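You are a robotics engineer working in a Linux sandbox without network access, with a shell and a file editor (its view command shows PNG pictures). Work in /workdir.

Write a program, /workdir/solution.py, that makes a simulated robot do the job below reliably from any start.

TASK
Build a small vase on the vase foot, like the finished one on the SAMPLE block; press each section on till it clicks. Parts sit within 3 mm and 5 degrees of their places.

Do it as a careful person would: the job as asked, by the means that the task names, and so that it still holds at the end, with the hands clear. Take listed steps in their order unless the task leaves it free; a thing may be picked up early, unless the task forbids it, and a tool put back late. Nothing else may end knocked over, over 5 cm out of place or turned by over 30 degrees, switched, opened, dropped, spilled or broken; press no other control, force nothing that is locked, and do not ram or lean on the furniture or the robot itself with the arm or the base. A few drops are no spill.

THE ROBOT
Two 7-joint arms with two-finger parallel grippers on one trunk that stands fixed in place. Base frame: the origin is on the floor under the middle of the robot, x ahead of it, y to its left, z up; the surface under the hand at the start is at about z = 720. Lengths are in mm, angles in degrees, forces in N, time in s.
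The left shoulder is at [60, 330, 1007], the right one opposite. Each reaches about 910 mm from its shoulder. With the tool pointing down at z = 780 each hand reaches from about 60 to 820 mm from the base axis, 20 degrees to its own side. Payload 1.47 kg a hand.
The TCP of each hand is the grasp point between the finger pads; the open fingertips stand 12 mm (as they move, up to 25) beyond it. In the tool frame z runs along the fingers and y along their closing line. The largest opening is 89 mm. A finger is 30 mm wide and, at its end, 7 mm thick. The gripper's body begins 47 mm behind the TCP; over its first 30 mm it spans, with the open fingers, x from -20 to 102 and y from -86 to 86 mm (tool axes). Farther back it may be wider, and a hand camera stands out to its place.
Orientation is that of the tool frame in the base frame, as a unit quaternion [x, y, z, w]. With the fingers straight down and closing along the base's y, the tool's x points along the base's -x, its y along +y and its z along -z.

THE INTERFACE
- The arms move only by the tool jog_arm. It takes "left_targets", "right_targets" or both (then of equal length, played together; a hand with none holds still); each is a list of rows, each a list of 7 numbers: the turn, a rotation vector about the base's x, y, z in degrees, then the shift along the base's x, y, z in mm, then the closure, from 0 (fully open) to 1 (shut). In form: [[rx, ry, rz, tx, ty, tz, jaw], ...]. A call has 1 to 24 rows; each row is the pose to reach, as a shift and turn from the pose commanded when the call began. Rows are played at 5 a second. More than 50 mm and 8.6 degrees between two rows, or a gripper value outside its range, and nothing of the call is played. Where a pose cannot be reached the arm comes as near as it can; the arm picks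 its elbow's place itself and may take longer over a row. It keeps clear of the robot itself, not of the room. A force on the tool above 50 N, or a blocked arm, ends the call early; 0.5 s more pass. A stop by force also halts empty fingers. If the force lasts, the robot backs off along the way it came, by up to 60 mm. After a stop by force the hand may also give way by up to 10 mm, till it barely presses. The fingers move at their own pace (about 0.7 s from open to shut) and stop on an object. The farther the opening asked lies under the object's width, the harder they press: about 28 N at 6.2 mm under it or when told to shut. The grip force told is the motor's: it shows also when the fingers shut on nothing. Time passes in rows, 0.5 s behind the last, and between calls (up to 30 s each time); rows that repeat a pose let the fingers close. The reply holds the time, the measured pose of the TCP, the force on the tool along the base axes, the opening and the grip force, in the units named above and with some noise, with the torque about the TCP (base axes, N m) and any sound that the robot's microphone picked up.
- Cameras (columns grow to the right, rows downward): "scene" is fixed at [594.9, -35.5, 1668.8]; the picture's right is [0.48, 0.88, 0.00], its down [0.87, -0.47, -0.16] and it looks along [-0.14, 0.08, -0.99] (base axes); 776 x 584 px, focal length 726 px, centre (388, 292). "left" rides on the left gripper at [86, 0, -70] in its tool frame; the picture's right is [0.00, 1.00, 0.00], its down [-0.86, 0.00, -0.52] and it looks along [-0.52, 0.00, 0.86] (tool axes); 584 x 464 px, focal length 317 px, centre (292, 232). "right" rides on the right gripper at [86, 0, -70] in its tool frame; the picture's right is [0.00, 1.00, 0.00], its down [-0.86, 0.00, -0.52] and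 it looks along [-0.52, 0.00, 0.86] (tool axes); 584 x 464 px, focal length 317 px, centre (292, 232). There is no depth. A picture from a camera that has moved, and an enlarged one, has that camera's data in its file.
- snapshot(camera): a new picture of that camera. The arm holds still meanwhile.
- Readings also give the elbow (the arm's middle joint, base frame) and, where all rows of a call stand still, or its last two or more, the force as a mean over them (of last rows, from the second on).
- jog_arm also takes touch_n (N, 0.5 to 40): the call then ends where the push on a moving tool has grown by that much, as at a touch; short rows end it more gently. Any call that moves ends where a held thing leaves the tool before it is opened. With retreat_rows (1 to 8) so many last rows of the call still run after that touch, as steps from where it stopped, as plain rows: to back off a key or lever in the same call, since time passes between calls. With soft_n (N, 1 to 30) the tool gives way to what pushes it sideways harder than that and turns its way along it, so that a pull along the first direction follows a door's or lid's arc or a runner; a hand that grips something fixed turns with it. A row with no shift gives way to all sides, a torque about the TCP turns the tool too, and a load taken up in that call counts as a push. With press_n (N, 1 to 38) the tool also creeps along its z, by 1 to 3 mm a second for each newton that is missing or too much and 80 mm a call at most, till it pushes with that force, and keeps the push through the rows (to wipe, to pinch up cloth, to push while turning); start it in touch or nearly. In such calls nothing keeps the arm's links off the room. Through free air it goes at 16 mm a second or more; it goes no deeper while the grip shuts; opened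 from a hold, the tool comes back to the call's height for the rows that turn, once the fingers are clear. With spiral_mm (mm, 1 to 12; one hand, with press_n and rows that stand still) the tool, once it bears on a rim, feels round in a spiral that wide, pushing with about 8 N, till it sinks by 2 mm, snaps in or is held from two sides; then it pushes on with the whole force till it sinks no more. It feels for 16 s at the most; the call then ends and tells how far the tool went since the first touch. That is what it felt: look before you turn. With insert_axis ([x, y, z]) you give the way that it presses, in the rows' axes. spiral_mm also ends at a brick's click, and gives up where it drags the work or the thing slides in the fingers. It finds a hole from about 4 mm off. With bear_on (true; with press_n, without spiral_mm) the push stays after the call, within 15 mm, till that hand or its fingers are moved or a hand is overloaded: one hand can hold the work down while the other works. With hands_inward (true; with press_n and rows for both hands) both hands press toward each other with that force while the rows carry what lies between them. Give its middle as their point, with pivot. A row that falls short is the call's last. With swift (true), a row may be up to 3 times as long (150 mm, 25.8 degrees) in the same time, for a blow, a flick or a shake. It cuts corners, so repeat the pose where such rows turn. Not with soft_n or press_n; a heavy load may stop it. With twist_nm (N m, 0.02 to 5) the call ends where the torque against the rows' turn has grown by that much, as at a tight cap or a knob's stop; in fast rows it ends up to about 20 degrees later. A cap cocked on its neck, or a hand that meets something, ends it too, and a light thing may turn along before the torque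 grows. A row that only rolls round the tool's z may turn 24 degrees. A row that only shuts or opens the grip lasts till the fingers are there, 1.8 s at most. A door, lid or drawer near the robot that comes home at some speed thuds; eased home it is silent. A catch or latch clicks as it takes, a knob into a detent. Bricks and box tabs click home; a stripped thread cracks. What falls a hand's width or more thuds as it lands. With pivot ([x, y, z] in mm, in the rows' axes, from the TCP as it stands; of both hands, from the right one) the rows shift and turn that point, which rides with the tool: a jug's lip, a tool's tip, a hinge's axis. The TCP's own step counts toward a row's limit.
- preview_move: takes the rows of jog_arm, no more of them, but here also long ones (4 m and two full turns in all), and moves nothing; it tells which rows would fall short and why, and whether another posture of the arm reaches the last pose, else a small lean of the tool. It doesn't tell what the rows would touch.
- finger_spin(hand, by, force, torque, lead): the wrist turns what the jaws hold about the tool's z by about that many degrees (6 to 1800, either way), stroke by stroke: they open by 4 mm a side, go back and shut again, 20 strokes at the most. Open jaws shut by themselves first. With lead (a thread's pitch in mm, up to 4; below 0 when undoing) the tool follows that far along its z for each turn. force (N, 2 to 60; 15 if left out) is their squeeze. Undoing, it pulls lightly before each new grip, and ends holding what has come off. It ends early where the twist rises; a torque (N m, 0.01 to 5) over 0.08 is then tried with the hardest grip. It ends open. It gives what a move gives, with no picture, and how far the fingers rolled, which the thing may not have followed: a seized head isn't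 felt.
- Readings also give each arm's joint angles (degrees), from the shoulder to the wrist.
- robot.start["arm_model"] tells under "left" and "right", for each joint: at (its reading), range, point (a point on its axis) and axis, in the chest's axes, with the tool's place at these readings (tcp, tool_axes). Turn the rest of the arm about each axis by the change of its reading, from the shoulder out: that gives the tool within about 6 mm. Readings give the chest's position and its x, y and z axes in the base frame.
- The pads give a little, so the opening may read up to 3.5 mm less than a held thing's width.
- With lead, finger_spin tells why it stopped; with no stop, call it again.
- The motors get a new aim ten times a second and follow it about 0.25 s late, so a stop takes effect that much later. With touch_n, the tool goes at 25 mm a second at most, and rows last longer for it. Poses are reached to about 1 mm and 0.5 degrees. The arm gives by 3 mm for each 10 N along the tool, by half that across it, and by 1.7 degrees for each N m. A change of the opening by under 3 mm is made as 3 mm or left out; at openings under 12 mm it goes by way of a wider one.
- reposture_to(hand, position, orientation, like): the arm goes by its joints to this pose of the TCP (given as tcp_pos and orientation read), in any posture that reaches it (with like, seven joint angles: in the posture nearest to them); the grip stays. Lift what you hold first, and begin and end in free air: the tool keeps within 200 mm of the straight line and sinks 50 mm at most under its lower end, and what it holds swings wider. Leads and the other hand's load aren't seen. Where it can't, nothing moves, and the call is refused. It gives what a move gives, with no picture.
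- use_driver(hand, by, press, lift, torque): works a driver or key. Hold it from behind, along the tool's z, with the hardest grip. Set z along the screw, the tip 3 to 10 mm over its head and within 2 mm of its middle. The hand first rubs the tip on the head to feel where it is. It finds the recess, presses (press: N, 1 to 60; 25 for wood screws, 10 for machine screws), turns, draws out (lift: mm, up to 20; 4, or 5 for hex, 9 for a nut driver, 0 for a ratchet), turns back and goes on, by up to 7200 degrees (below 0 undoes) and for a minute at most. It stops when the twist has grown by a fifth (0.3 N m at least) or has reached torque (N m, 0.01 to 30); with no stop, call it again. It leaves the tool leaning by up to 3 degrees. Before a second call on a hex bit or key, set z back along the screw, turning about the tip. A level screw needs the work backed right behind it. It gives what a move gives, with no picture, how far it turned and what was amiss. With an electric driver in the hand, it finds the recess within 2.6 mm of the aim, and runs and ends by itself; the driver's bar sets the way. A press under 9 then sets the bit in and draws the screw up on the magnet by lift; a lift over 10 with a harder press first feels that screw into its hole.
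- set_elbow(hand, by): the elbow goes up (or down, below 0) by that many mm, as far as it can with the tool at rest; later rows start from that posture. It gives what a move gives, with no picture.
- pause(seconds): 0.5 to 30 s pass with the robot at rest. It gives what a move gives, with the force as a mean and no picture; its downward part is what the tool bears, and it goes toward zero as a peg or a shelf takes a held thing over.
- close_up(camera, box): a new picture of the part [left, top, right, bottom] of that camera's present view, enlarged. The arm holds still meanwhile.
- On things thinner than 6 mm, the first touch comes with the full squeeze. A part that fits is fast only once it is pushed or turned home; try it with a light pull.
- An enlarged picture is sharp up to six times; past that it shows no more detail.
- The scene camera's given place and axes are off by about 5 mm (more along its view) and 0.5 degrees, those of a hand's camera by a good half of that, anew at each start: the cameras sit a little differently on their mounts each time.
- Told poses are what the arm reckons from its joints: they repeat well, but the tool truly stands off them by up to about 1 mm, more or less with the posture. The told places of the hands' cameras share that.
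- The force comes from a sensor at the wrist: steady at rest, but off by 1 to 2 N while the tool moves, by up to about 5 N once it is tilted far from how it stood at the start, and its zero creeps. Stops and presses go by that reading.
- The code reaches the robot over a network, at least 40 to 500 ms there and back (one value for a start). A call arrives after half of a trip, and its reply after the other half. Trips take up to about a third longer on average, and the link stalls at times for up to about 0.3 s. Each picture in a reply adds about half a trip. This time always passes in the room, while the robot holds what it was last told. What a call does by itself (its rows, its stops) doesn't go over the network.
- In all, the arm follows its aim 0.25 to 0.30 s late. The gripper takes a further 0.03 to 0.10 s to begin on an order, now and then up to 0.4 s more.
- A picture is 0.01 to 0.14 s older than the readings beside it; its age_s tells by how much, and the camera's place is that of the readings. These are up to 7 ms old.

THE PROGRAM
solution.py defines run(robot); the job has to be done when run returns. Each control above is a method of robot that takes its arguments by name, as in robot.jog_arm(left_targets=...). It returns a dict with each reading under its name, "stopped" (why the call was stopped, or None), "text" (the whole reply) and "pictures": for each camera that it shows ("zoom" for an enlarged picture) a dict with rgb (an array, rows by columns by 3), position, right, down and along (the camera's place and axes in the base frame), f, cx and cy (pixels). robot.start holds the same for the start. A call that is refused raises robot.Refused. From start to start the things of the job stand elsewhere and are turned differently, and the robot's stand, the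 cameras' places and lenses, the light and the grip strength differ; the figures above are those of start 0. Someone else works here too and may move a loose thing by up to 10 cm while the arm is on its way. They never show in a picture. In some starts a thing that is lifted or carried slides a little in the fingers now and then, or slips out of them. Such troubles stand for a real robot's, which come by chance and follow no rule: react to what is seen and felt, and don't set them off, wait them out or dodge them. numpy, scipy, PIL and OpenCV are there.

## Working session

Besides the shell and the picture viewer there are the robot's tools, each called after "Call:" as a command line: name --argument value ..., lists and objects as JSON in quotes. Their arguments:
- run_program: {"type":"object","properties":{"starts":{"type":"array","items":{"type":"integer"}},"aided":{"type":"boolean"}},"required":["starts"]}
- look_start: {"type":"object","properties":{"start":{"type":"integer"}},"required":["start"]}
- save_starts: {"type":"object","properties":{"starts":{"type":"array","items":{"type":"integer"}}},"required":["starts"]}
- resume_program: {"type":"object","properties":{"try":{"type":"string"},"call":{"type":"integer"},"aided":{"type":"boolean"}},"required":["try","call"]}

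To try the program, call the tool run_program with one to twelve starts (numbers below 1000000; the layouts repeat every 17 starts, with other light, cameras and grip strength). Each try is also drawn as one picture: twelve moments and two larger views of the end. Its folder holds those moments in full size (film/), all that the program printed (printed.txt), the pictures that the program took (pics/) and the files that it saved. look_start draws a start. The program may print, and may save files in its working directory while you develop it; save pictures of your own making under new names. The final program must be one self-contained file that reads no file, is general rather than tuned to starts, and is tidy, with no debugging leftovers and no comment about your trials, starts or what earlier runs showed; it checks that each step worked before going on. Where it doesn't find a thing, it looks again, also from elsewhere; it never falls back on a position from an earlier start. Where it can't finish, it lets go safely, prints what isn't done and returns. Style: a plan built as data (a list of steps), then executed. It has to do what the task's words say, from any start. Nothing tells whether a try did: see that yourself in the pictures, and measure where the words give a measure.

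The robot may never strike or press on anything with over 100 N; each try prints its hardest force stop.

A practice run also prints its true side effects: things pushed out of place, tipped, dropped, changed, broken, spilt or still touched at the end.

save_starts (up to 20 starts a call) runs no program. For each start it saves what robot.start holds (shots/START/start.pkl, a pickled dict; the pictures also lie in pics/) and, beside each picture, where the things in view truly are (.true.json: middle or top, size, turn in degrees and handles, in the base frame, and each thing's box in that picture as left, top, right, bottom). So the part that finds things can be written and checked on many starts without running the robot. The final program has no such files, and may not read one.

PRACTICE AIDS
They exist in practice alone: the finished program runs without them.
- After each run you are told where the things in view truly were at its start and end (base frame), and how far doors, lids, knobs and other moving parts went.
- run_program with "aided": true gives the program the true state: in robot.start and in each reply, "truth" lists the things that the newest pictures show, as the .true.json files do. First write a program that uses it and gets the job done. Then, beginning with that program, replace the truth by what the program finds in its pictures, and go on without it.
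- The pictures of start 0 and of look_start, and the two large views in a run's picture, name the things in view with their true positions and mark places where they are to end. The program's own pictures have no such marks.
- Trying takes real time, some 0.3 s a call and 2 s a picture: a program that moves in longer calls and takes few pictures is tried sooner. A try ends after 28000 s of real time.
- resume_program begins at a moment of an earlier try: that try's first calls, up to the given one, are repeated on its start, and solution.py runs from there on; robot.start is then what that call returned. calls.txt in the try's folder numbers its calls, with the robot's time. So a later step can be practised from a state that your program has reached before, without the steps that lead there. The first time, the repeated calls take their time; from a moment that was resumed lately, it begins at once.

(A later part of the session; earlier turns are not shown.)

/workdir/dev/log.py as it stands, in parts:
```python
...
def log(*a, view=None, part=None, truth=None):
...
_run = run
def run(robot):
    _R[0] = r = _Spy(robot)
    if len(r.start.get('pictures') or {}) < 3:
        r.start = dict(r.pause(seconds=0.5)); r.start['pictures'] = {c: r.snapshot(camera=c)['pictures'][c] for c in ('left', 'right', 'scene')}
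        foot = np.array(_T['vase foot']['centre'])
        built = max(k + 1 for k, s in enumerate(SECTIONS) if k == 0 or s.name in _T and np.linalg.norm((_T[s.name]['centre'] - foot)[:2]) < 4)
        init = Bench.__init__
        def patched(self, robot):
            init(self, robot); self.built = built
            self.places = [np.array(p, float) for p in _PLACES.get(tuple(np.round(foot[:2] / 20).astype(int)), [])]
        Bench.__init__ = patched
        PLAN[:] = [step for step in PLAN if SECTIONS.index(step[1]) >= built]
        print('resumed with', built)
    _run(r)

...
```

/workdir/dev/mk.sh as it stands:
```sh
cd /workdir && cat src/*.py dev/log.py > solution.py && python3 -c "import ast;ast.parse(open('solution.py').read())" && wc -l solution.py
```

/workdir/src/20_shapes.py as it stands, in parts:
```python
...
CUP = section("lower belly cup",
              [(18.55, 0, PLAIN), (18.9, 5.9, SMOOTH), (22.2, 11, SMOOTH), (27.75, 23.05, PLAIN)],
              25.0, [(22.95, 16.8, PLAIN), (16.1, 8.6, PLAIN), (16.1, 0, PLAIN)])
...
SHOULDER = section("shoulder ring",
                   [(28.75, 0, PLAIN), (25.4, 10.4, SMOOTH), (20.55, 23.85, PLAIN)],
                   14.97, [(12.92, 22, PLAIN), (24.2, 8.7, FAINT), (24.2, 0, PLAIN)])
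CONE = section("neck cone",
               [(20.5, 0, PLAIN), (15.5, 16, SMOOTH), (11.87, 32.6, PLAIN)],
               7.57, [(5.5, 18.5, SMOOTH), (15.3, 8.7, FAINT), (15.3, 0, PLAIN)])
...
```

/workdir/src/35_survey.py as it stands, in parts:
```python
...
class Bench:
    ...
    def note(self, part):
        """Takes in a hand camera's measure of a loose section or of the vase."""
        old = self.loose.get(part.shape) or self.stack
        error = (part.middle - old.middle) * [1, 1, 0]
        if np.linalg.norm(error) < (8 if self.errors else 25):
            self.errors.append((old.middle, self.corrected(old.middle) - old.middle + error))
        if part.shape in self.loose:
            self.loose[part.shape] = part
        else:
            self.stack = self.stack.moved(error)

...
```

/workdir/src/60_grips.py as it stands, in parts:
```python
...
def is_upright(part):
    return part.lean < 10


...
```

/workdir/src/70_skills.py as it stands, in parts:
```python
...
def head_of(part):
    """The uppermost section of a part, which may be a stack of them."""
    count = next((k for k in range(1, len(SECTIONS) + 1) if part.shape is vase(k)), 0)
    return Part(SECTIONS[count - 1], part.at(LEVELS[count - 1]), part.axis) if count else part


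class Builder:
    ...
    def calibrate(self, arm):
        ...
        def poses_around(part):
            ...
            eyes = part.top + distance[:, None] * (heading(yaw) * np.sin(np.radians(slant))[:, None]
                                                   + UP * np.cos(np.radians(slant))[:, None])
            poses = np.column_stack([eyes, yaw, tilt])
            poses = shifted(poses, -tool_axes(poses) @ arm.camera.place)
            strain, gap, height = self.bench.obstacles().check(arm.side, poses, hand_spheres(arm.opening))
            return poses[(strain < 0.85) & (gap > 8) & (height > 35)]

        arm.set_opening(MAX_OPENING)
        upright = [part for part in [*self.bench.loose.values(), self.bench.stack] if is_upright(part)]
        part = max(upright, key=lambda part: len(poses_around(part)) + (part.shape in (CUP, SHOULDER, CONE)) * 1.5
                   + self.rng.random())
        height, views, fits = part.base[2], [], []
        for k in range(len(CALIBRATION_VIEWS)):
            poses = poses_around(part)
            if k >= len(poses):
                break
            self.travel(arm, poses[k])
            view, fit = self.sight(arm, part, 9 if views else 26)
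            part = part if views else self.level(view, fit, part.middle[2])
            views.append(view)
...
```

Call:
resume_program --try "013_start0" --call 250 --aided true

```text
start 0: the program ran to its end; ended at 509 s after 76 calls; force stops 0; side effects: none; picture: runs/016_start0/film.png
truly, at the start (base frame, mm): vase foot middle [553.0, -65.0, 737.0], turned -129.0 degrees; lower belly cup middle [339.0, -127.0, 736.0], turned 4.0 degrees; belly ring middle [644.0, 28.0, 736.0], turned -171.0 degrees; shoulder ring middle [443.0, -190.0, 736.0], turned -16.0 degrees; neck cone middle [759.0, 55.0, 740.0], turned 25.0 degrees; neck collar middle [546.0, -196.0, 733.0], turned -120.0 degrees; neck bead middle [567.0, 176.0, 733.0], turned -70.0 degrees; throat tube middle [532.0, 6.0, 730.0], turned 103.0 degrees; fluted mouth middle [531.0, 85.0, 734.0], turned 49.0 degrees; small sample vase middle [679.0, -85.0, 857.0], turned -135.0 degrees; hammer middle [658.0, -276.0, 736.0], turned -127.0 degrees; sample block middle [679.0, -85.0, 734.0], turned -135.0 degrees; marker pen middle [757.0, -360.0, 729.0], turned -120.0 degrees
truly, at the end (base frame, mm): vase foot middle [554.0, -66.0, 737.0], turned -128.0 degrees; lower belly cup middle [554.0, -66.0, 762.0], turned 9.0 degrees; belly ring middle [554.0, -66.0, 785.0], turned 164.0 degrees; shoulder ring middle [554.0, -66.0, 809.0], turned -15.0 degrees; neck cone middle [554.0, -66.0, 837.0], turned -22.0 degrees; neck collar middle [554.0, -66.0, 864.0], turned -112.0 degrees; neck bead middle [554.0, -67.0, 883.0], turned -84.0 degrees; throat tube middle [532.0, 6.0, 730.0], turned 103.0 degrees; fluted mouth middle [531.0, 85.0, 734.0], turned 49.0 degrees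; small sample vase middle [679.0, -85.0, 857.0], turned -135.0 degrees; sample block middle [679.0, -85.0, 734.0], turned -135.0 degrees; hammer middle [658.0, -276.0, 736.0], turned -127.0 degrees; spanner middle [827.0, -49.0, 725.0], turned -130.0 degrees; ring punch middle [901.0, -179.0, 790.0], turned -135.0 degrees; marker pen middle [757.0, -360.0, 729.0], turned -120.0 degrees; punch block middle [940.0, -134.0, 746.0], turned -135.0 degrees
22] sight neck bead [554.65 -67.14 716.84] [-0.02 -0.56 -3.16] 0.3 #4
[425s c24] sight neck bead [554.38 -67.24 721.43] [-0.29 -0.66  1.43] 0.28 #5
[428s c26] sight neck bead [555.09 -65.87 717.22] [ 0.42  0.71 -2.78] 0.36 #6
[431s c28] sight neck bead [555.33 -67.26 721.6 ] [ 0.66 -0.68  1.6 ] 0.28 #7
[433s c30] sight neck bead [555.34 -66.09 719.69] [ 0.67  0.49 -0.31] 0.22 #8
trouble: the vase is not where it was
[433s c30] ===== put_on throat tube 1
[440s c36]    found fluted mouth 1.53
[440s c36]    found throat tube 1.2
[440s c36]    found vase 0.86
[440s c36] survey {'fluted mouth': (([525.,  81., 734.]), (0.0)), 'throat tube': (([527.,   3., 731.]), (89.0))} [550.07 -68.39 720.  ]
[440s c36] choose inf None 11.45 ('right', 'ends', ([527.64,   2.62, 751.12, 116.19, -25.  ]))
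[451s c39] sight neck bead [554.87 -67.05 719.54] [ 4.79  1.34 -0.46] 0.26 #9
[455s c41] sight neck bead [553.22 -66.71 717.92] [-1.74  0.24 -2.08] 0.26 #10
[457s c43] sight neck bead [552.65 -66.22 721.37] [-2.31  0.73  1.37] 0.34 #11
[460s c45] sight neck bead [554.62 -67.07 717.03] [-0.34 -0.12 -2.97] 0.28 #12
[463s c47] sight neck bead [554.85 -67.   717.67] [-0.11 -0.05 -2.33] 0.26 #13
[465s c49] sight neck bead [555.43 -66.16 717.39] [ 0.47  0.79 -2.61] 0.36 #14
[468s c51] sight neck bead [554.69 -65.57 722.59] [-0.27  1.38  2.59] 0.3 #15
[470s c53] sight neck bead [555.34 -66.09 718.34] [ 0.38  0.86 -1.66] 0.25 #16
trouble: the vase is not where it was
[470s c53] ===== put_on throat tube 2
[478s c59]    found fluted mouth 1.53
[478s c59]    found throat tube 1.2
[478s c59]    found vase 0.86
[478s c59] survey {'fluted mouth': (([525.,  81., 734.]), (0.0)), 'throat tube': (([527.,   3., 731.]), (89.0))} [550.08 -68.38 720.  ]
[478s c59] choose inf None 11.45 ('right', 'ends', ([527.64,   2.62, 751.12, 116.18, -25.  ]))
[490s c62] sight neck bead [555.12 -66.82 720.55] [5.04 1.56 0.55] 0.26 #17
[493s c64] sight neck bead [553.63 -66.13 718.14] [-1.34  0.72 -1.86] 0.27 #18
[495s c66] sight neck bead [552.77 -66.23 721.74] [-2.2   0.62  1.74] 0.33 #19
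[498s c68] sight neck bead [554.85 -66.69 717.17] [-0.12  0.15 -2.83] 0.3 #20
[501s c70] sight neck bead [555.2  -66.94 718.02] [ 0.22 -0.09 -1.98] 0.25 #21
[503s c72] sight neck bead [555.09 -65.83 717.17] [ 0.12  1.02 -2.83] 0.36 #22
[507s c74] sight neck bead [554.93 -66.2  722.43] [-0.04  0.65  2.43] 0.29 #23
[509s c76] sight neck bead [555.41 -65.86 718.63] [ 0.44  0.99 -1.37] 0.24 #24
trouble: the vase is not where it was
```

```bash
cd /workdir; grep -v found runs/016_start0/printed.txt | cut -c1-220
```

```text
resumed with 7
[393s c4] ===== put_on throat tube 0
[401s c12] survey {'fluted mouth': (([525.,  81., 734.]), (0.0)), 'throat tube': (([527.,   3., 731.]), (89.0))} [550.08 -68.38 720.  ]
[401s c12] choose inf None 11.45 ('right', 'ends', ([527.64,   2.62, 751.12, 116.19, -25.  ]))
[414s c16] sight neck bead [554.57 -66.66 719.59] [ 4.49  1.72 -0.41] 0.26 #1
[418s c18] sight neck bead [553.44 -66.22 717.83] [-1.23  0.35 -2.17] 0.28 #2
[420s c20] sight neck bead [552.71 -66.3  721.49] [-1.96  0.28  1.49] 0.34 #3
[423s c22] sight neck bead [554.65 -67.14 716.84] [-0.02 -0.56 -3.16] 0.3 #4
[425s c24] sight neck bead [554.38 -67.24 721.43] [-0.29 -0.66  1.43] 0.28 #5
[428s c26] sight neck bead [555.09 -65.87 717.22] [ 0.42  0.71 -2.78] 0.36 #6
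[431s c28] sight neck bead [555.33 -67.26 721.6 ] [ 0.66 -0.68  1.6 ] 0.28 #7
[433s c30] sight neck bead [555.34 -66.09 719.69] [ 0.67  0.49 -0.31] 0.22 #8
trouble: the vase is not where it was
[433s c30] ===== put_on throat tube 1
[440s c36] survey {'fluted mouth': (([525.,  81., 734.]), (0.0)), 'throat tube': (([527.,   3., 731.]), (89.0))} [550.07 -68.39 720.  ]
[440s c36] choose inf None 11.45 ('right', 'ends', ([527.64,   2.62, 751.12, 116.19, -25.  ]))
[451s c39] sight neck bead [554.87 -67.05 719.54] [ 4.79  1.34 -0.46] 0.26 #9
[455s c41] sight neck bead [553.22 -66.71 717.92] [-1.74  0.24 -2.08] 0.26 #10
[457s c43] sight neck bead [552.65 -66.22 721.37] [-2.31  0.73  1.37] 0.34 #11
[460s c45] sight neck bead [554.62 -67.07 717.03] [-0.34 -0.12 -2.97] 0.28 #12
[463s c47] sight neck bead [554.85 -67.   717.67] [-0.11 -0.05 -2.33] 0.26 #13
[465s c49] sight neck bead [555.43 -66.16 717.39] [ 0.47  0.79 -2.61] 0.36 #14
[468s c51] sight neck bead [554.69 -65.57 722.59] [-0.27  1.38  2.59] 0.3 #15
[470s c53] sight neck bead [555.34 -66.09 718.34] [ 0.38  0.86 -1.66] 0.25 #16
trouble: the vase is not where it was
[470s c53] ===== put_on throat tube 2
[478s c59] survey {'fluted mouth': (([525.,  81., 734.]), (0.0)), 'throat tube': (([527.,   3., 731.]), (89.0))} [550.08 -68.38 720.  ]
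[478s c59] choose inf None 11.45 ('right', 'ends', ([527.64,   2.62, 751.12, 116.18, -25.  ]))
[490s c62] sight neck bead [555.12 -66.82 720.55] [5.04 1.56 0.55] 0.26 #17
[493s c64] sight neck bead [553.63 -66.13 718.14] [-1.34  0.72 -1.86] 0.27 #18
[495s c66] sight neck bead [552.77 -66.23 721.74] [-2.2   0.62  1.74] 0.33 #19
[498s c68] sight neck bead [554.85 -66.69 717.17] [-0.12  0.15 -2.83] 0.3 #20
[501s c70] sight neck bead [555.2  -66.94 718.02] [ 0.22 -0.09 -1.98] 0.25 #21
[503s c72] sight neck bead [555.09 -65.83 717.17] [ 0.12  1.02 -2.83] 0.36 #22
[507s c74] sight neck bead [554.93 -66.2  722.43] [-0.04  0.65  2.43] 0.29 #23
[509s c76] sight neck bead [555.41 -65.86 718.63] [ 0.44  0.99 -1.37] 0.24 #24
trouble: the vase is not where it was
```

```bash
cd /workdir && python3 - <<'E'
p='src/70_skills.py'; s=open(p).read()
s=s.replace('''        upright = [part for part in [*self.bench.loose.values(), self.bench.stack] if is_upright(part)]
        part = max(upright, key=lambda part: len(poses_around(part)) + (part.shape in (CUP, SHOULDER, CONE)) * 1.5
                   + self.rng.random())
''','''        upright = [part for part in [*self.bench.loose.values(), head_of(self.bench.stack)] if is_upright(part)]
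        part = max(upright, key=lambda part: len(poses_around(part)) + (part.shape in (CUP, SHOULDER, CONE)) * 1.5
                   + (part.shape in self.bench.loose) + self.rng.random())
''')
open(p,'w').write(s)
p='src/35_survey.py'; s=open(p).read()
s=s.replace('''        error = (part.middle - old.middle) * [1, 1, 0]
''','''        error = (part.middle - old.middle) * [1, 1, 0]
''')
open(p,'w').write(s)
p='dev/log.py'; s=open(p).read()
a=s.index("    if len(r.start.get('pictures')"); b=s.index("    _run(r)")
s=s[:a]+"    _run(r)\n"
open(p,'w').write(s)
E
sh dev/mk.sh
```

```text
1544 solution.py
```

Call:
run_program --starts '[4,5,7,9]' --aided true

```text
start 4: the program ran to its end; ended at 492 s after 272 calls; force stops 0; side effects: none; picture: runs/017_start4/film.png
truly, at the start (base frame, mm): vase foot middle [757.0, -33.0, 737.0], turned 9.0 degrees; lower belly cup middle [492.0, -58.0, 736.0], turned -94.0 degrees; belly ring middle [678.0, 86.0, 736.0], turned -113.0 degrees; shoulder ring middle [482.0, -200.0, 736.0], turned 47.0 degrees; neck cone middle [561.0, 9.0, 740.0], turned 38.0 degrees; neck collar middle [467.0, -333.0, 733.0], turned -33.0 degrees; neck bead middle [638.0, -74.0, 733.0], turned -166.0 degrees; throat tube middle [542.0, -144.0, 730.0], turned 96.0 degrees; fluted mouth middle [586.0, -193.0, 734.0], turned -58.0 degrees; small sample vase middle [714.0, -191.0, 857.0], turned -135.0 degrees; sample block middle [714.0, -191.0, 734.0], turned -135.0 degrees; hammer middle [693.0, -382.0, 736.0], turned -127.0 degrees; marker pen middle [792.0, -467.0, 729.0], turned -120.0 degrees; spanner middle [863.0, -155.0, 725.0], turned -130.0 degrees; ring punch middle [936.0, -285.0, 790.0], turned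 -135.0 degrees
truly, at the end (base frame, mm): vase foot middle [758.0, -34.0, 737.0], turned 9.0 degrees; lower belly cup middle [758.0, -34.0, 762.0], turned -124.0 degrees; belly ring middle [758.0, -34.0, 785.0], turned -59.0 degrees; shoulder ring middle [758.0, -34.0, 809.0], turned 115.0 degrees; neck cone middle [758.0, -34.0, 837.0], turned 104.0 degrees; neck collar middle [579.0, -440.0, 733.0], turned 139.0 degrees; neck bead middle [638.0, -74.0, 733.0], turned -166.0 degrees; throat tube middle [542.0, -144.0, 730.0], turned 96.0 degrees; fluted mouth middle [586.0, -193.0, 734.0], turned -58.0 degrees; hammer middle [693.0, -382.0, 735.0], turned -127.0 degrees; marker pen middle [792.0, -467.0, 729.0], turned -120.0 degrees; sample block middle [714.0, -191.0, 734.0], turned -135.0 degrees; small sample vase middle [714.0, -191.0, 857.0], turned -135.0 degrees; bright brass plate middle [891.0, -665.0, 730.0], turned -135.0 degrees; ring punch middle [936.0, -285.0, 790.0], turned -135.0 degrees; spanner middle [863.0, -155.0, 725.0], turned -130.0 degrees
9  0.24] [ 578.83 -440.04  719.93] [0.19 0.09 0.09 0.24 0.14 0.07 0.06] TRUE [579.0, -440.0, 733.0] 0
[432s c250]    found fluted mouth 1.46
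[432s c250]    found neck collar 1.24
[432s c250]    found neck bead 1.19
[432s c250]    found throat tube 1.17
[432s c250]    found vase 0.94
[432s c250] survey {'fluted mouth': (([ 586., -192.,  734.]), (0.0)), 'neck collar': (([ 579., -440.,  733.]), (0.0)), 'neck bead': (([638., -74., 733.]), (0.0)), 'throat tube': (([ 542., -143.,  731.]), (89.0))} [758.29 -33.49 720.  ]
[432s c250] choose 6.58 ('right', ([ 578.13, -440.52,  767.54,   48.06,   28.  ])) 5.39 ('right', 'spigot', ([ 578.88, -439.69,  762.98,  -41.94,    0.  ]))
[452s c252] sight neck collar [ 578.85 -440.61  720.71] [-0.03 -0.92  0.71] 0.54 #42
[454s c254] sight neck collar [ 578.19 -440.19  720.02] [-0.57  0.33  0.02] 0.51 #43
[454s c254] both [ 578.84 -440.68  721.04] [ 578.84 -440.68  746.59] [0. 0. 1.] 0.54 0.48 TRUE [579.0, -440.0, 733.0] 0
[458s c256] down [ 0.86 -0.12 10.88] [-0.3 -0.2  0.9] stopped in row 3 (right hand): the force on the tool changed by as much as was asked; the commanded pose now lies on the row's line, as far along as the tool got
trouble: the fingers met something on their way down to the neck collar
[458s c256] ===== put_on neck collar 2
[458s c256] recover 26.0 [ 579.7 -440.8  774.9] None
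[465s c266]    found fluted mouth 1.49
[465s c266]    found neck collar 1.23
[465s c266]    found neck bead 1.19
[465s c266]    found throat tube 1.18
[465s c266]    found vase 0.94
[465s c266] survey {'fluted mouth': (([ 586., -193.,  734.]), (0.0)), 'neck collar': (([ 579., -440.,  733.]), (0.0)), 'neck bead': (([638., -74., 733.]), (0.0)), 'throat tube': (([ 542., -144.,  731.]), (89.0))} [758.31 -33.5  720.  ]
[465s c266] choose 6.62 ('right', ([ 579.66, -440.8 ,  767.54,  138.02,   28.  ])) 5.12 ('right', 'spigot', ([ 578.83, -440.05,  762.98,  -41.98,    0.  ]))
[486s c268] sight neck collar [ 579.1  -440.5   720.76] [ 0.28 -0.45  0.76] 0.54 #44
[488s c270] sight neck collar [ 578.89 -440.11  720.52] [-0.11  0.3   0.52] 0.52 #45
[488s c270] both [ 579.17 -440.48  721.09] [ 579.17 -440.48  746.64] [0. 0. 1.] 0.54 0.51 TRUE [579.0, -440.0, 733.0] 0
[492s c272] down [ 0.13 -0.32 11.13] [-0.1 -0.4  0.1] stopped in row 3 (right hand): the force on the tool changed by as much as was asked; the commanded pose now lies on the row's line, as far along as the tool got
trouble: the fingers met something on their way down to the neck collar

start 5: the program ran to its end; ended at 490 s after 305 calls; force stops 0; side effects: bud throat is still touched; picture: runs/017_start5/film.png
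truly, at the start (base frame, mm): vase foot middle [524.0, -66.0, 737.0], turned -9.0 degrees; lower belly cup middle [429.0, -19.0, 736.0], turned 154.0 degrees; belly ring middle [591.0, 114.0, 736.0], turned -34.0 degrees; shoulder ring middle [452.0, -182.0, 736.0], turned 52.0 degrees; neck cone middle [716.0, 323.0, 740.0], turned 52.0 degrees; neck collar middle [598.0, 29.0, 733.0], turned 58.0 degrees; neck bead middle [484.0, 189.0, 733.0], turned -151.0 degrees; throat tube middle [404.0, -93.0, 730.0], turned -158.0 degrees; fluted mouth middle [501.0, 67.0, 734.0], turned 109.0 degrees; small sample vase middle [679.0, -14.0, 857.0], turned -135.0 degrees; hammer middle [658.0, -205.0, 736.0], turned -127.0 degrees; sample block middle [679.0, -14.0, 734.0], turned -135.0 degrees; marker pen middle [757.0, -290.0, 729.0], turned -120.0 degrees
truly, at the end (base frame, mm): vase foot middle [524.0, -66.0, 737.0], turned -10.0 degrees; lower belly cup middle [524.0, -65.0, 762.0], turned -175.0 degrees; belly ring middle [524.0, -65.0, 785.0], turned -54.0 degrees; shoulder ring middle [524.0, -65.0, 809.0], turned 64.0 degrees; neck cone middle [524.0, -65.0, 837.0], turned 12.0 degrees; neck collar middle [524.0, -65.0, 863.0], turned 92.0 degrees; neck bead middle [524.0, -65.0, 880.0], turned -173.0 degrees; throat tube middle [464.0, -70.0, 960.0], turned -116.0 degrees; fluted mouth middle [501.0, 67.0, 734.0], turned 109.0 degrees; small sample vase middle [679.0, -14.0, 857.0], turned -135.0 degrees; sample block middle [679.0, -14.0, 734.0], turned -135.0 degrees; hammer middle [658.0, -205.0, 736.0], turned -127.0 degrees; marker pen middle [757.0, -290.0, 729.0], turned -120.0 degrees
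261] set down 2.34 [591.78 127.88 746.19 -20.81  -2.  ]
[415s c265] put [-0.08  0.12 -0.59] [0.2 0.2 0.2] stopped in row 16 (left hand): the force on the tool changed by as much as was asked; the commanded pose now lies on the row's line, as far along as the tool got
[423s c272]    found fluted mouth 1.56
[423s c272]    found throat tube 1.18
[423s c272]    found vase 0.99
[423s c272] survey {'fluted mouth': (([500.,  67., 734.]), (0.0)), 'throat tube': (([568., 137., 731.]), (89.0))} [523.15 -65.66 720.  ]
[423s c272] choose 2.1 ('left', ([590.62, 127.82, 747.22, -21.36,   0.56])) inf None
[431s c274] sight throat tube [553.32 142.56 729.32] [-0.61  0.39 -1.26] 0.47 #47
[432s c276] sight throat tube [553.51 142.82 729.74] [-0.19  0.41 -0.84] 0.41 #48
[432s c276] both [553.58 142.6  729.12] [582.11 131.48 730.53] [ 0.93 -0.36  0.05] 0.49 0.49 TRUE [569.0, 137.0, 730.0] 87
[437s c278] down [ 0.54 -0.29  0.78] [0.2 0.2 0.1] None
[439s c280] grip 15.5 16.3 [-0.46  0.21 -0.12] [0.3 0.4 0.4] 25.7
[441s c281] yaw 49.49 [513.04 -77.48 944.24  49.49  87.69]
[446s c283] sight neck bead [530.57 -65.75 722.39] [ 7.42 -0.09  2.39] 0.09 #49
trouble: the vase is not where it was
[446s c283] ===== put_on throat tube 2
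[446s c283] recover 15.5 [ 474.  -124.1  984.3] [ 484.16 -112.13  944.41]
[448s c284] set down 2.33 [591.81 129.09 746.45 -20.7   -2.  ]
[459s c287] put [ 0.69 -0.79 -0.65] [ 0.4  0.1 -0.1] stopped in row 17 (left hand): the force on the tool changed by as much as was asked; the commanded pose now lies on the row's line, as far along as the tool got
[466s c294]    found fluted mouth 1.56
[466s c294]    found throat tube 1.21
[466s c294]    found vase 0.99
[466s c294] survey {'fluted mouth': (([500.,  67., 734.]), (0.0)), 'throat tube': (([569., 137., 731.]), (89.0))} [523.13 -65.65 720.  ]
[466s c294] choose 2.1 ('left', ([591.5 , 128.07, 747.22, -20.85,   0.56])) inf None
[475s c296] sight throat tube [554.25 142.34 729.64] [-0.44  0.25 -0.94] 0.46 #50
[477s c298] sight throat tube [554.08 142.76 729.6 ] [-0.44  0.54 -0.97] 0.41 #51
[477s c298] both [554.51 142.43 729.34] [583.13 131.56 730.85] [ 0.93 -0.35  0.05] 0.48 0.49 TRUE [570.0, 137.0, 730.0] 87
[482s c301] down [ 0.06 -0.22  0.08] [-0.1  0.2 -0.3] None
[484s c302] grip 15.5 16.3 [-0.04 -0.22  0.08] [-0.4  0.4  0. ] 25.9
[485s c303] yaw 49.49 [512.94 -77.56 944.89  49.49  87.84]
[490s c305] sight neck bead [513.06 -60.03 719.33] [-10.07   5.63  -0.67] 0.06 #52
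trouble: the vase is not where it was

start 7: the program ran to its end; ended at 308 s after 152 calls; force stops 0; side effects: bud belly is still touched; picture: runs/017_start7/film.png
truly, at the start (base frame, mm): vase foot middle [568.0, -88.0, 737.0], turned -39.0 degrees; lower belly cup middle [483.0, -32.0, 736.0], turned -119.0 degrees; belly ring middle [638.0, -16.0, 736.0], turned 128.0 degrees; shoulder ring middle [596.0, -209.0, 736.0], turned -46.0 degrees; neck cone middle [663.0, 112.0, 740.0], turned -8.0 degrees; neck collar middle [551.0, 77.0, 733.0], turned -117.0 degrees; neck bead middle [750.0, 92.0, 733.0], turned -29.0 degrees; throat tube middle [642.0, -106.0, 730.0], turned 131.0 degrees; fluted mouth middle [757.0, 258.0, 734.0], turned 177.0 degrees; small sample vase middle [785.0, -49.0, 857.0], turned -135.0 degrees
truly, at the end (base frame, mm): vase foot middle [567.0, -88.0, 737.0], turned -38.0 degrees; lower belly cup middle [567.0, -88.0, 762.0], turned -116.0 degrees; belly ring middle [568.0, -89.0, 793.0], turned -163.0 degrees; shoulder ring middle [596.0, -209.0, 736.0], turned -46.0 degrees; neck cone middle [663.0, 112.0, 740.0], turned -8.0 degrees; neck collar middle [551.0, 77.0, 733.0], turned -117.0 degrees; neck bead middle [750.0, 92.0, 733.0], turned -29.0 degrees; throat tube middle [642.0, -106.0, 730.0], turned 131.0 degrees; fluted mouth middle [757.0, 258.0, 734.0], turned 177.0 degrees; small sample vase middle [785.0, -49.0, 857.0], turned -135.0 degrees; sample block middle [785.0, -49.0, 734.0], turned -135.0 degrees; hammer middle [764.0, -240.0, 736.0], turned -127.0 degrees; spanner middle [933.0, -14.0, 725.0], turned -130.0 degrees; marker pen middle [863.0, -325.0, 729.0], turned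 -120.0 degrees
616.,   7., 736.]), (0.0)), 'neck bead': (([749.,  92., 733.]), (0.0)), 'neck cone': (([662., 112., 740.]), (0.0)), 'neck collar': (([551.,  77., 733.]), (0.0)), 'throat tube': (([ 642., -105.,  731.]), (89.0))} [567.43 -87.46 720.  ]
[230s c119] choose 0.08 ('left', ([615.84,   6.62, 767.17, -30.19,   0.  ])) inf None
[250s c121] sight belly ring [615.71   6.89 719.61] [-0.13  0.26 -0.39] 0.54 #21
[252s c123] sight belly ring [617.43   3.95 719.86] [ 1.65 -2.89 -0.14] 0.01 #22
trouble: the belly ring is not where it was
[252s c123] ===== put_on belly ring 2
[261s c134]    found fluted mouth 1.5
[261s c134]    found shoulder ring 1.44
[261s c134]    found belly ring 1.41
[261s c134]    found neck cone 1.4
[261s c134]    found neck bead 1.35
[261s c134]    found neck collar 1.26
[261s c134]    found vase 1.21
[261s c134]    found throat tube 1.21
[261s c134] survey {'fluted mouth': (([756., 257., 734.]), (0.0)), 'shoulder ring': (([ 596., -209.,  736.]), (0.0)), 'belly ring': (([696.,  47., 736.]), (0.0)), 'neck cone': (([662., 112., 740.]), (0.0)), 'neck bead': (([749.,  92., 733.]), (0.0)), 'neck collar': (([551.,  76., 733.]), (0.0)), 'throat tube': (([ 642., -105.,  731.]), (89.0))} [567.43 -87.47 720.  ]
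[261s c134] choose 1.45 ('left', ([695.85,  44.32, 769.99, -84.01,  12.  ])) inf None
[282s c137] sight belly ring [696.06  46.9  719.59] [ 0.48 -0.02 -0.41] 0.49 #23
[284s c139] sight belly ring [696.01  46.65 719.79] [-0.03 -0.23 -0.21] 0.56 #24
[284s c139] both [696.02  46.85 719.5 ] [696.02  46.85 751.2 ] [0. 0. 1.] 0.49 0.55 TRUE [696.0, 47.0, 736.0] 0
[289s c141] down [ 0.2  -0.25 -0.19] [-0.6 -0.4  0.8] None
[291s c142] grip 46.4 47.3 [ 0.2  -0.35  0.11] [-0.9 -0.4  0.8] 27.3
[293s c143] yaw -39.44 [569.73 -89.37 838.95 -39.44  11.95]
[296s c145] sight lower belly cup [567.19 -87.82 719.95] [-0.24 -0.35 -0.05] 0.49 #25
[296s c146] load [-0.15 -0.02 -0.1 ] [0.01 0.01 0.  ] 0.45 [(0.48)] 46.4 #26 TRUE [522.0, -50.0, 845.0] 0
[300s c148] sight lower belly cup [567.4  -87.3  719.93] [ 0.22  0.52 -0.07] 0.54 #27
[300s c148] both [567.24 -87.74 720.15] [567.24 -87.74 777.  ] [0. 0. 1.] 0.49 0.44 TRUE [567.0, -88.0, 762.0] 0
[300s c149] load [-0.3  -0.05  0.11] [0. 0. 0.] 0.46 [(0.48)] 46.4 #28 TRUE [567.0, -88.0, 805.0] 0
[305s c151] over [-0.09 -0.2   0.45] [-0.7 -0.2 -0.4] [ 18.1  39.9  26.2  91.8 -24.6  40.6  14.5]
[308s c152] entered 0.46 [ 0.41 -0.2  -2.95] [ 0.5 -0.3  1. ] True None
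trouble: the belly ring did not slide onto the lower belly cup

start 9: the program ran to its end; ended at 696 s after 457 calls; force stops 0; side effects: none; picture: runs/017_start9/film.png
truly, at the start (base frame, mm): vase foot middle [560.0, -169.0, 737.0], turned 64.0 degrees; lower belly cup middle [635.0, -223.0, 736.0], turned -128.0 degrees; belly ring middle [667.0, 65.0, 736.0], turned 99.0 degrees; shoulder ring middle [433.0, -227.0, 736.0], turned -126.0 degrees; neck cone middle [811.0, 123.0, 740.0], turned -115.0 degrees; neck collar middle [562.0, -35.0, 733.0], turned -37.0 degrees; neck bead middle [716.0, -25.0, 733.0], turned -144.0 degrees; throat tube middle [719.0, -97.0, 730.0], turned -10.0 degrees; fluted mouth middle [765.0, 201.0, 734.0], turned 27.0 degrees; small sample vase middle [785.0, -120.0, 857.0], turned -135.0 degrees; hammer middle [764.0, -311.0, 736.0], turned -127.0 degrees; sample block middle [785.0, -120.0, 734.0], turned -135.0 degrees
truly, at the end (base frame, mm): vase foot middle [561.0, -168.0, 737.0], turned 64.0 degrees; lower belly cup middle [561.0, -168.0, 762.0], turned -117.0 degrees; belly ring middle [561.0, -168.0, 785.0], turned 115.0 degrees; shoulder ring middle [561.0, -168.0, 809.0], turned -120.0 degrees; neck cone middle [561.0, -168.0, 837.0], turned -100.0 degrees; neck collar middle [561.0, -168.0, 863.0], turned -79.0 degrees; neck bead middle [561.0, -168.0, 880.0], turned -135.0 degrees; throat tube middle [561.0, -168.0, 901.0], turned 67.0 degrees; fluted mouth middle [561.0, -169.0, 923.0], turned -1.0 degrees; small sample vase middle [785.0, -120.0, 857.0], turned -135.0 degrees; sample block middle [785.0, -120.0, 734.0], turned -135.0 degrees; hammer middle [764.0,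 -311.0, 736.0], turned -127.0 degrees; spanner middle [933.0, -85.0, 725.0], turned -130.0 degrees; marker pen middle [863.0, -396.0, 729.0], turned -120.0 degrees
se 0.82
[634s c420] survey {'fluted mouth': (([765., 200., 734.]), (0.0))} [ 559.88 -168.58  720.  ]
[634s c420] choose 1.96 ('left', ([763.38, 200.41, 754.71, -10.44,  12.  ])) inf None
[644s c422] sight fluted mouth [764.92 200.31 719.78] [-0.08  0.2  -0.22] 0.62 #75
[645s c424] sight fluted mouth [764.47 200.13 719.58] [-0.45 -0.17 -0.42] 0.57 #76
[645s c424] both [764.89 200.18 720.27] [764.89 200.18 747.27] [0. 0. 1.] 0.62 0.54 TRUE [765.0, 201.0, 734.0] 0
[650s c426] down [ 0.73  0.32 -0.48] [ 0.4  0.3 -0.6] None
[651s c427] grip 48.8 50.0 [ 0.73  0.12 -0.38] [ 0.3  0.2 -0.5] 27.7
[652s c428] yaw -44.93 [ 559.24 -167.89  961.28  -44.93   11.85]
[657s c430] sight throat tube [ 559.88 -169.45  719.6 ] [-0.01 -0.87 -0.4 ] 0.3 #77
[657s c431] load [-0.49 -0.05  0.41] [ 0.01 -0.01  0.  ] 0.55 [(0.56)] 48.8 #78 TRUE [518.0, -125.0, 980.0] 0
[659s c433] sight throat tube [ 560.22 -169.4   722.17] [0.38 0.08 2.17] 0.32 #79
[659s c433] both [ 559.95 -169.95  720.77] [ 559.81 -168.83  915.72] [-0.    0.01  1.  ] 0.4 0.34 TRUE [560.0, -168.0, 901.0] 0
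[659s c434] load [-0.04  0.04 -0.06] [ 0. -0.  0.] 0.52 [(0.52)] 48.8 #80 TRUE [560.0, -169.0, 941.0] 1
[663s c437] over [ 0.56  0.21 -0.08] [ 0.5  0.1 -1.3] [ 17.1  48.8  49.2  65.3 -39.3  68.   17.5]
[668s c438] entered 6.79 [ 0.36 -0.19 -9.28] [0.  0.2 1.2] True None
[668s c438] ===== press_home fluted mouth 0
[668s c438]   press [0. 0. 0.] [0.  0.2 1.2] None 48.8
[670s c439]   press [ 0.3 -0.3  0. ] [0.  0.7 4.3] None 48.8
[671s c440]   press [ 0.1 -0.2 -0.2] [-0.2  0.7  8.6] None 48.8
[672s c441]   press [ 0.1 -0.3 -0.3] [ 0.   0.7 12. ] None 48.8
[674s c442]   press [ 0.5 -0.9 -0.2] [-0.2  1.1 13.8] None 48.8
[675s c443]   press [ 0.4 -1.1 -0.6] [-0.5  0.7 15.9] None 48.8
[677s c444]   press [ 0.1  0.2 -3.7] [ 0.1  0.1 14.6] None 48.0
[678s c445]   press [-0.2 -0.1 -3.9] [-0.1  0.  16.2] None 48.0
[680s c446]   press [ 0.3 -0.2 -6. ] [-0.1  0.  17.2] None 47.7
[681s c447]   press [-0.2 -0.5 -8.1] [ 0.4  0.  17.4] None 47.7
[682s c448]   press [-0.1 -0.2 -9.9] [ 0.   0.  17.6] None 47.7
[684s c449]   press [  0.3  -0.1 -12.2] [-0.1  0.  17.6] None 47.2
[685s c450]   press [ -0.2  -0.1 -14.9] [ 0.   0.  17.6] None 47.2
[686s c451]   press [  0.1   0.7 -21.1] [ 0.9 -1.7 11.2] None 51.2
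[688s c452]   press [ -1.5   2.1 -32.8] [-0.5  0.   3.9] None 39.2
[690s c453]   press [ -0.2   0.7 -32.6] [-2.2  2.2  8.9] None 39.2
[692s c455] eased [ -0.7   0.2 -32.6] [-0.6  1.6  1.3]
trouble: the fluted mouth did not click
```

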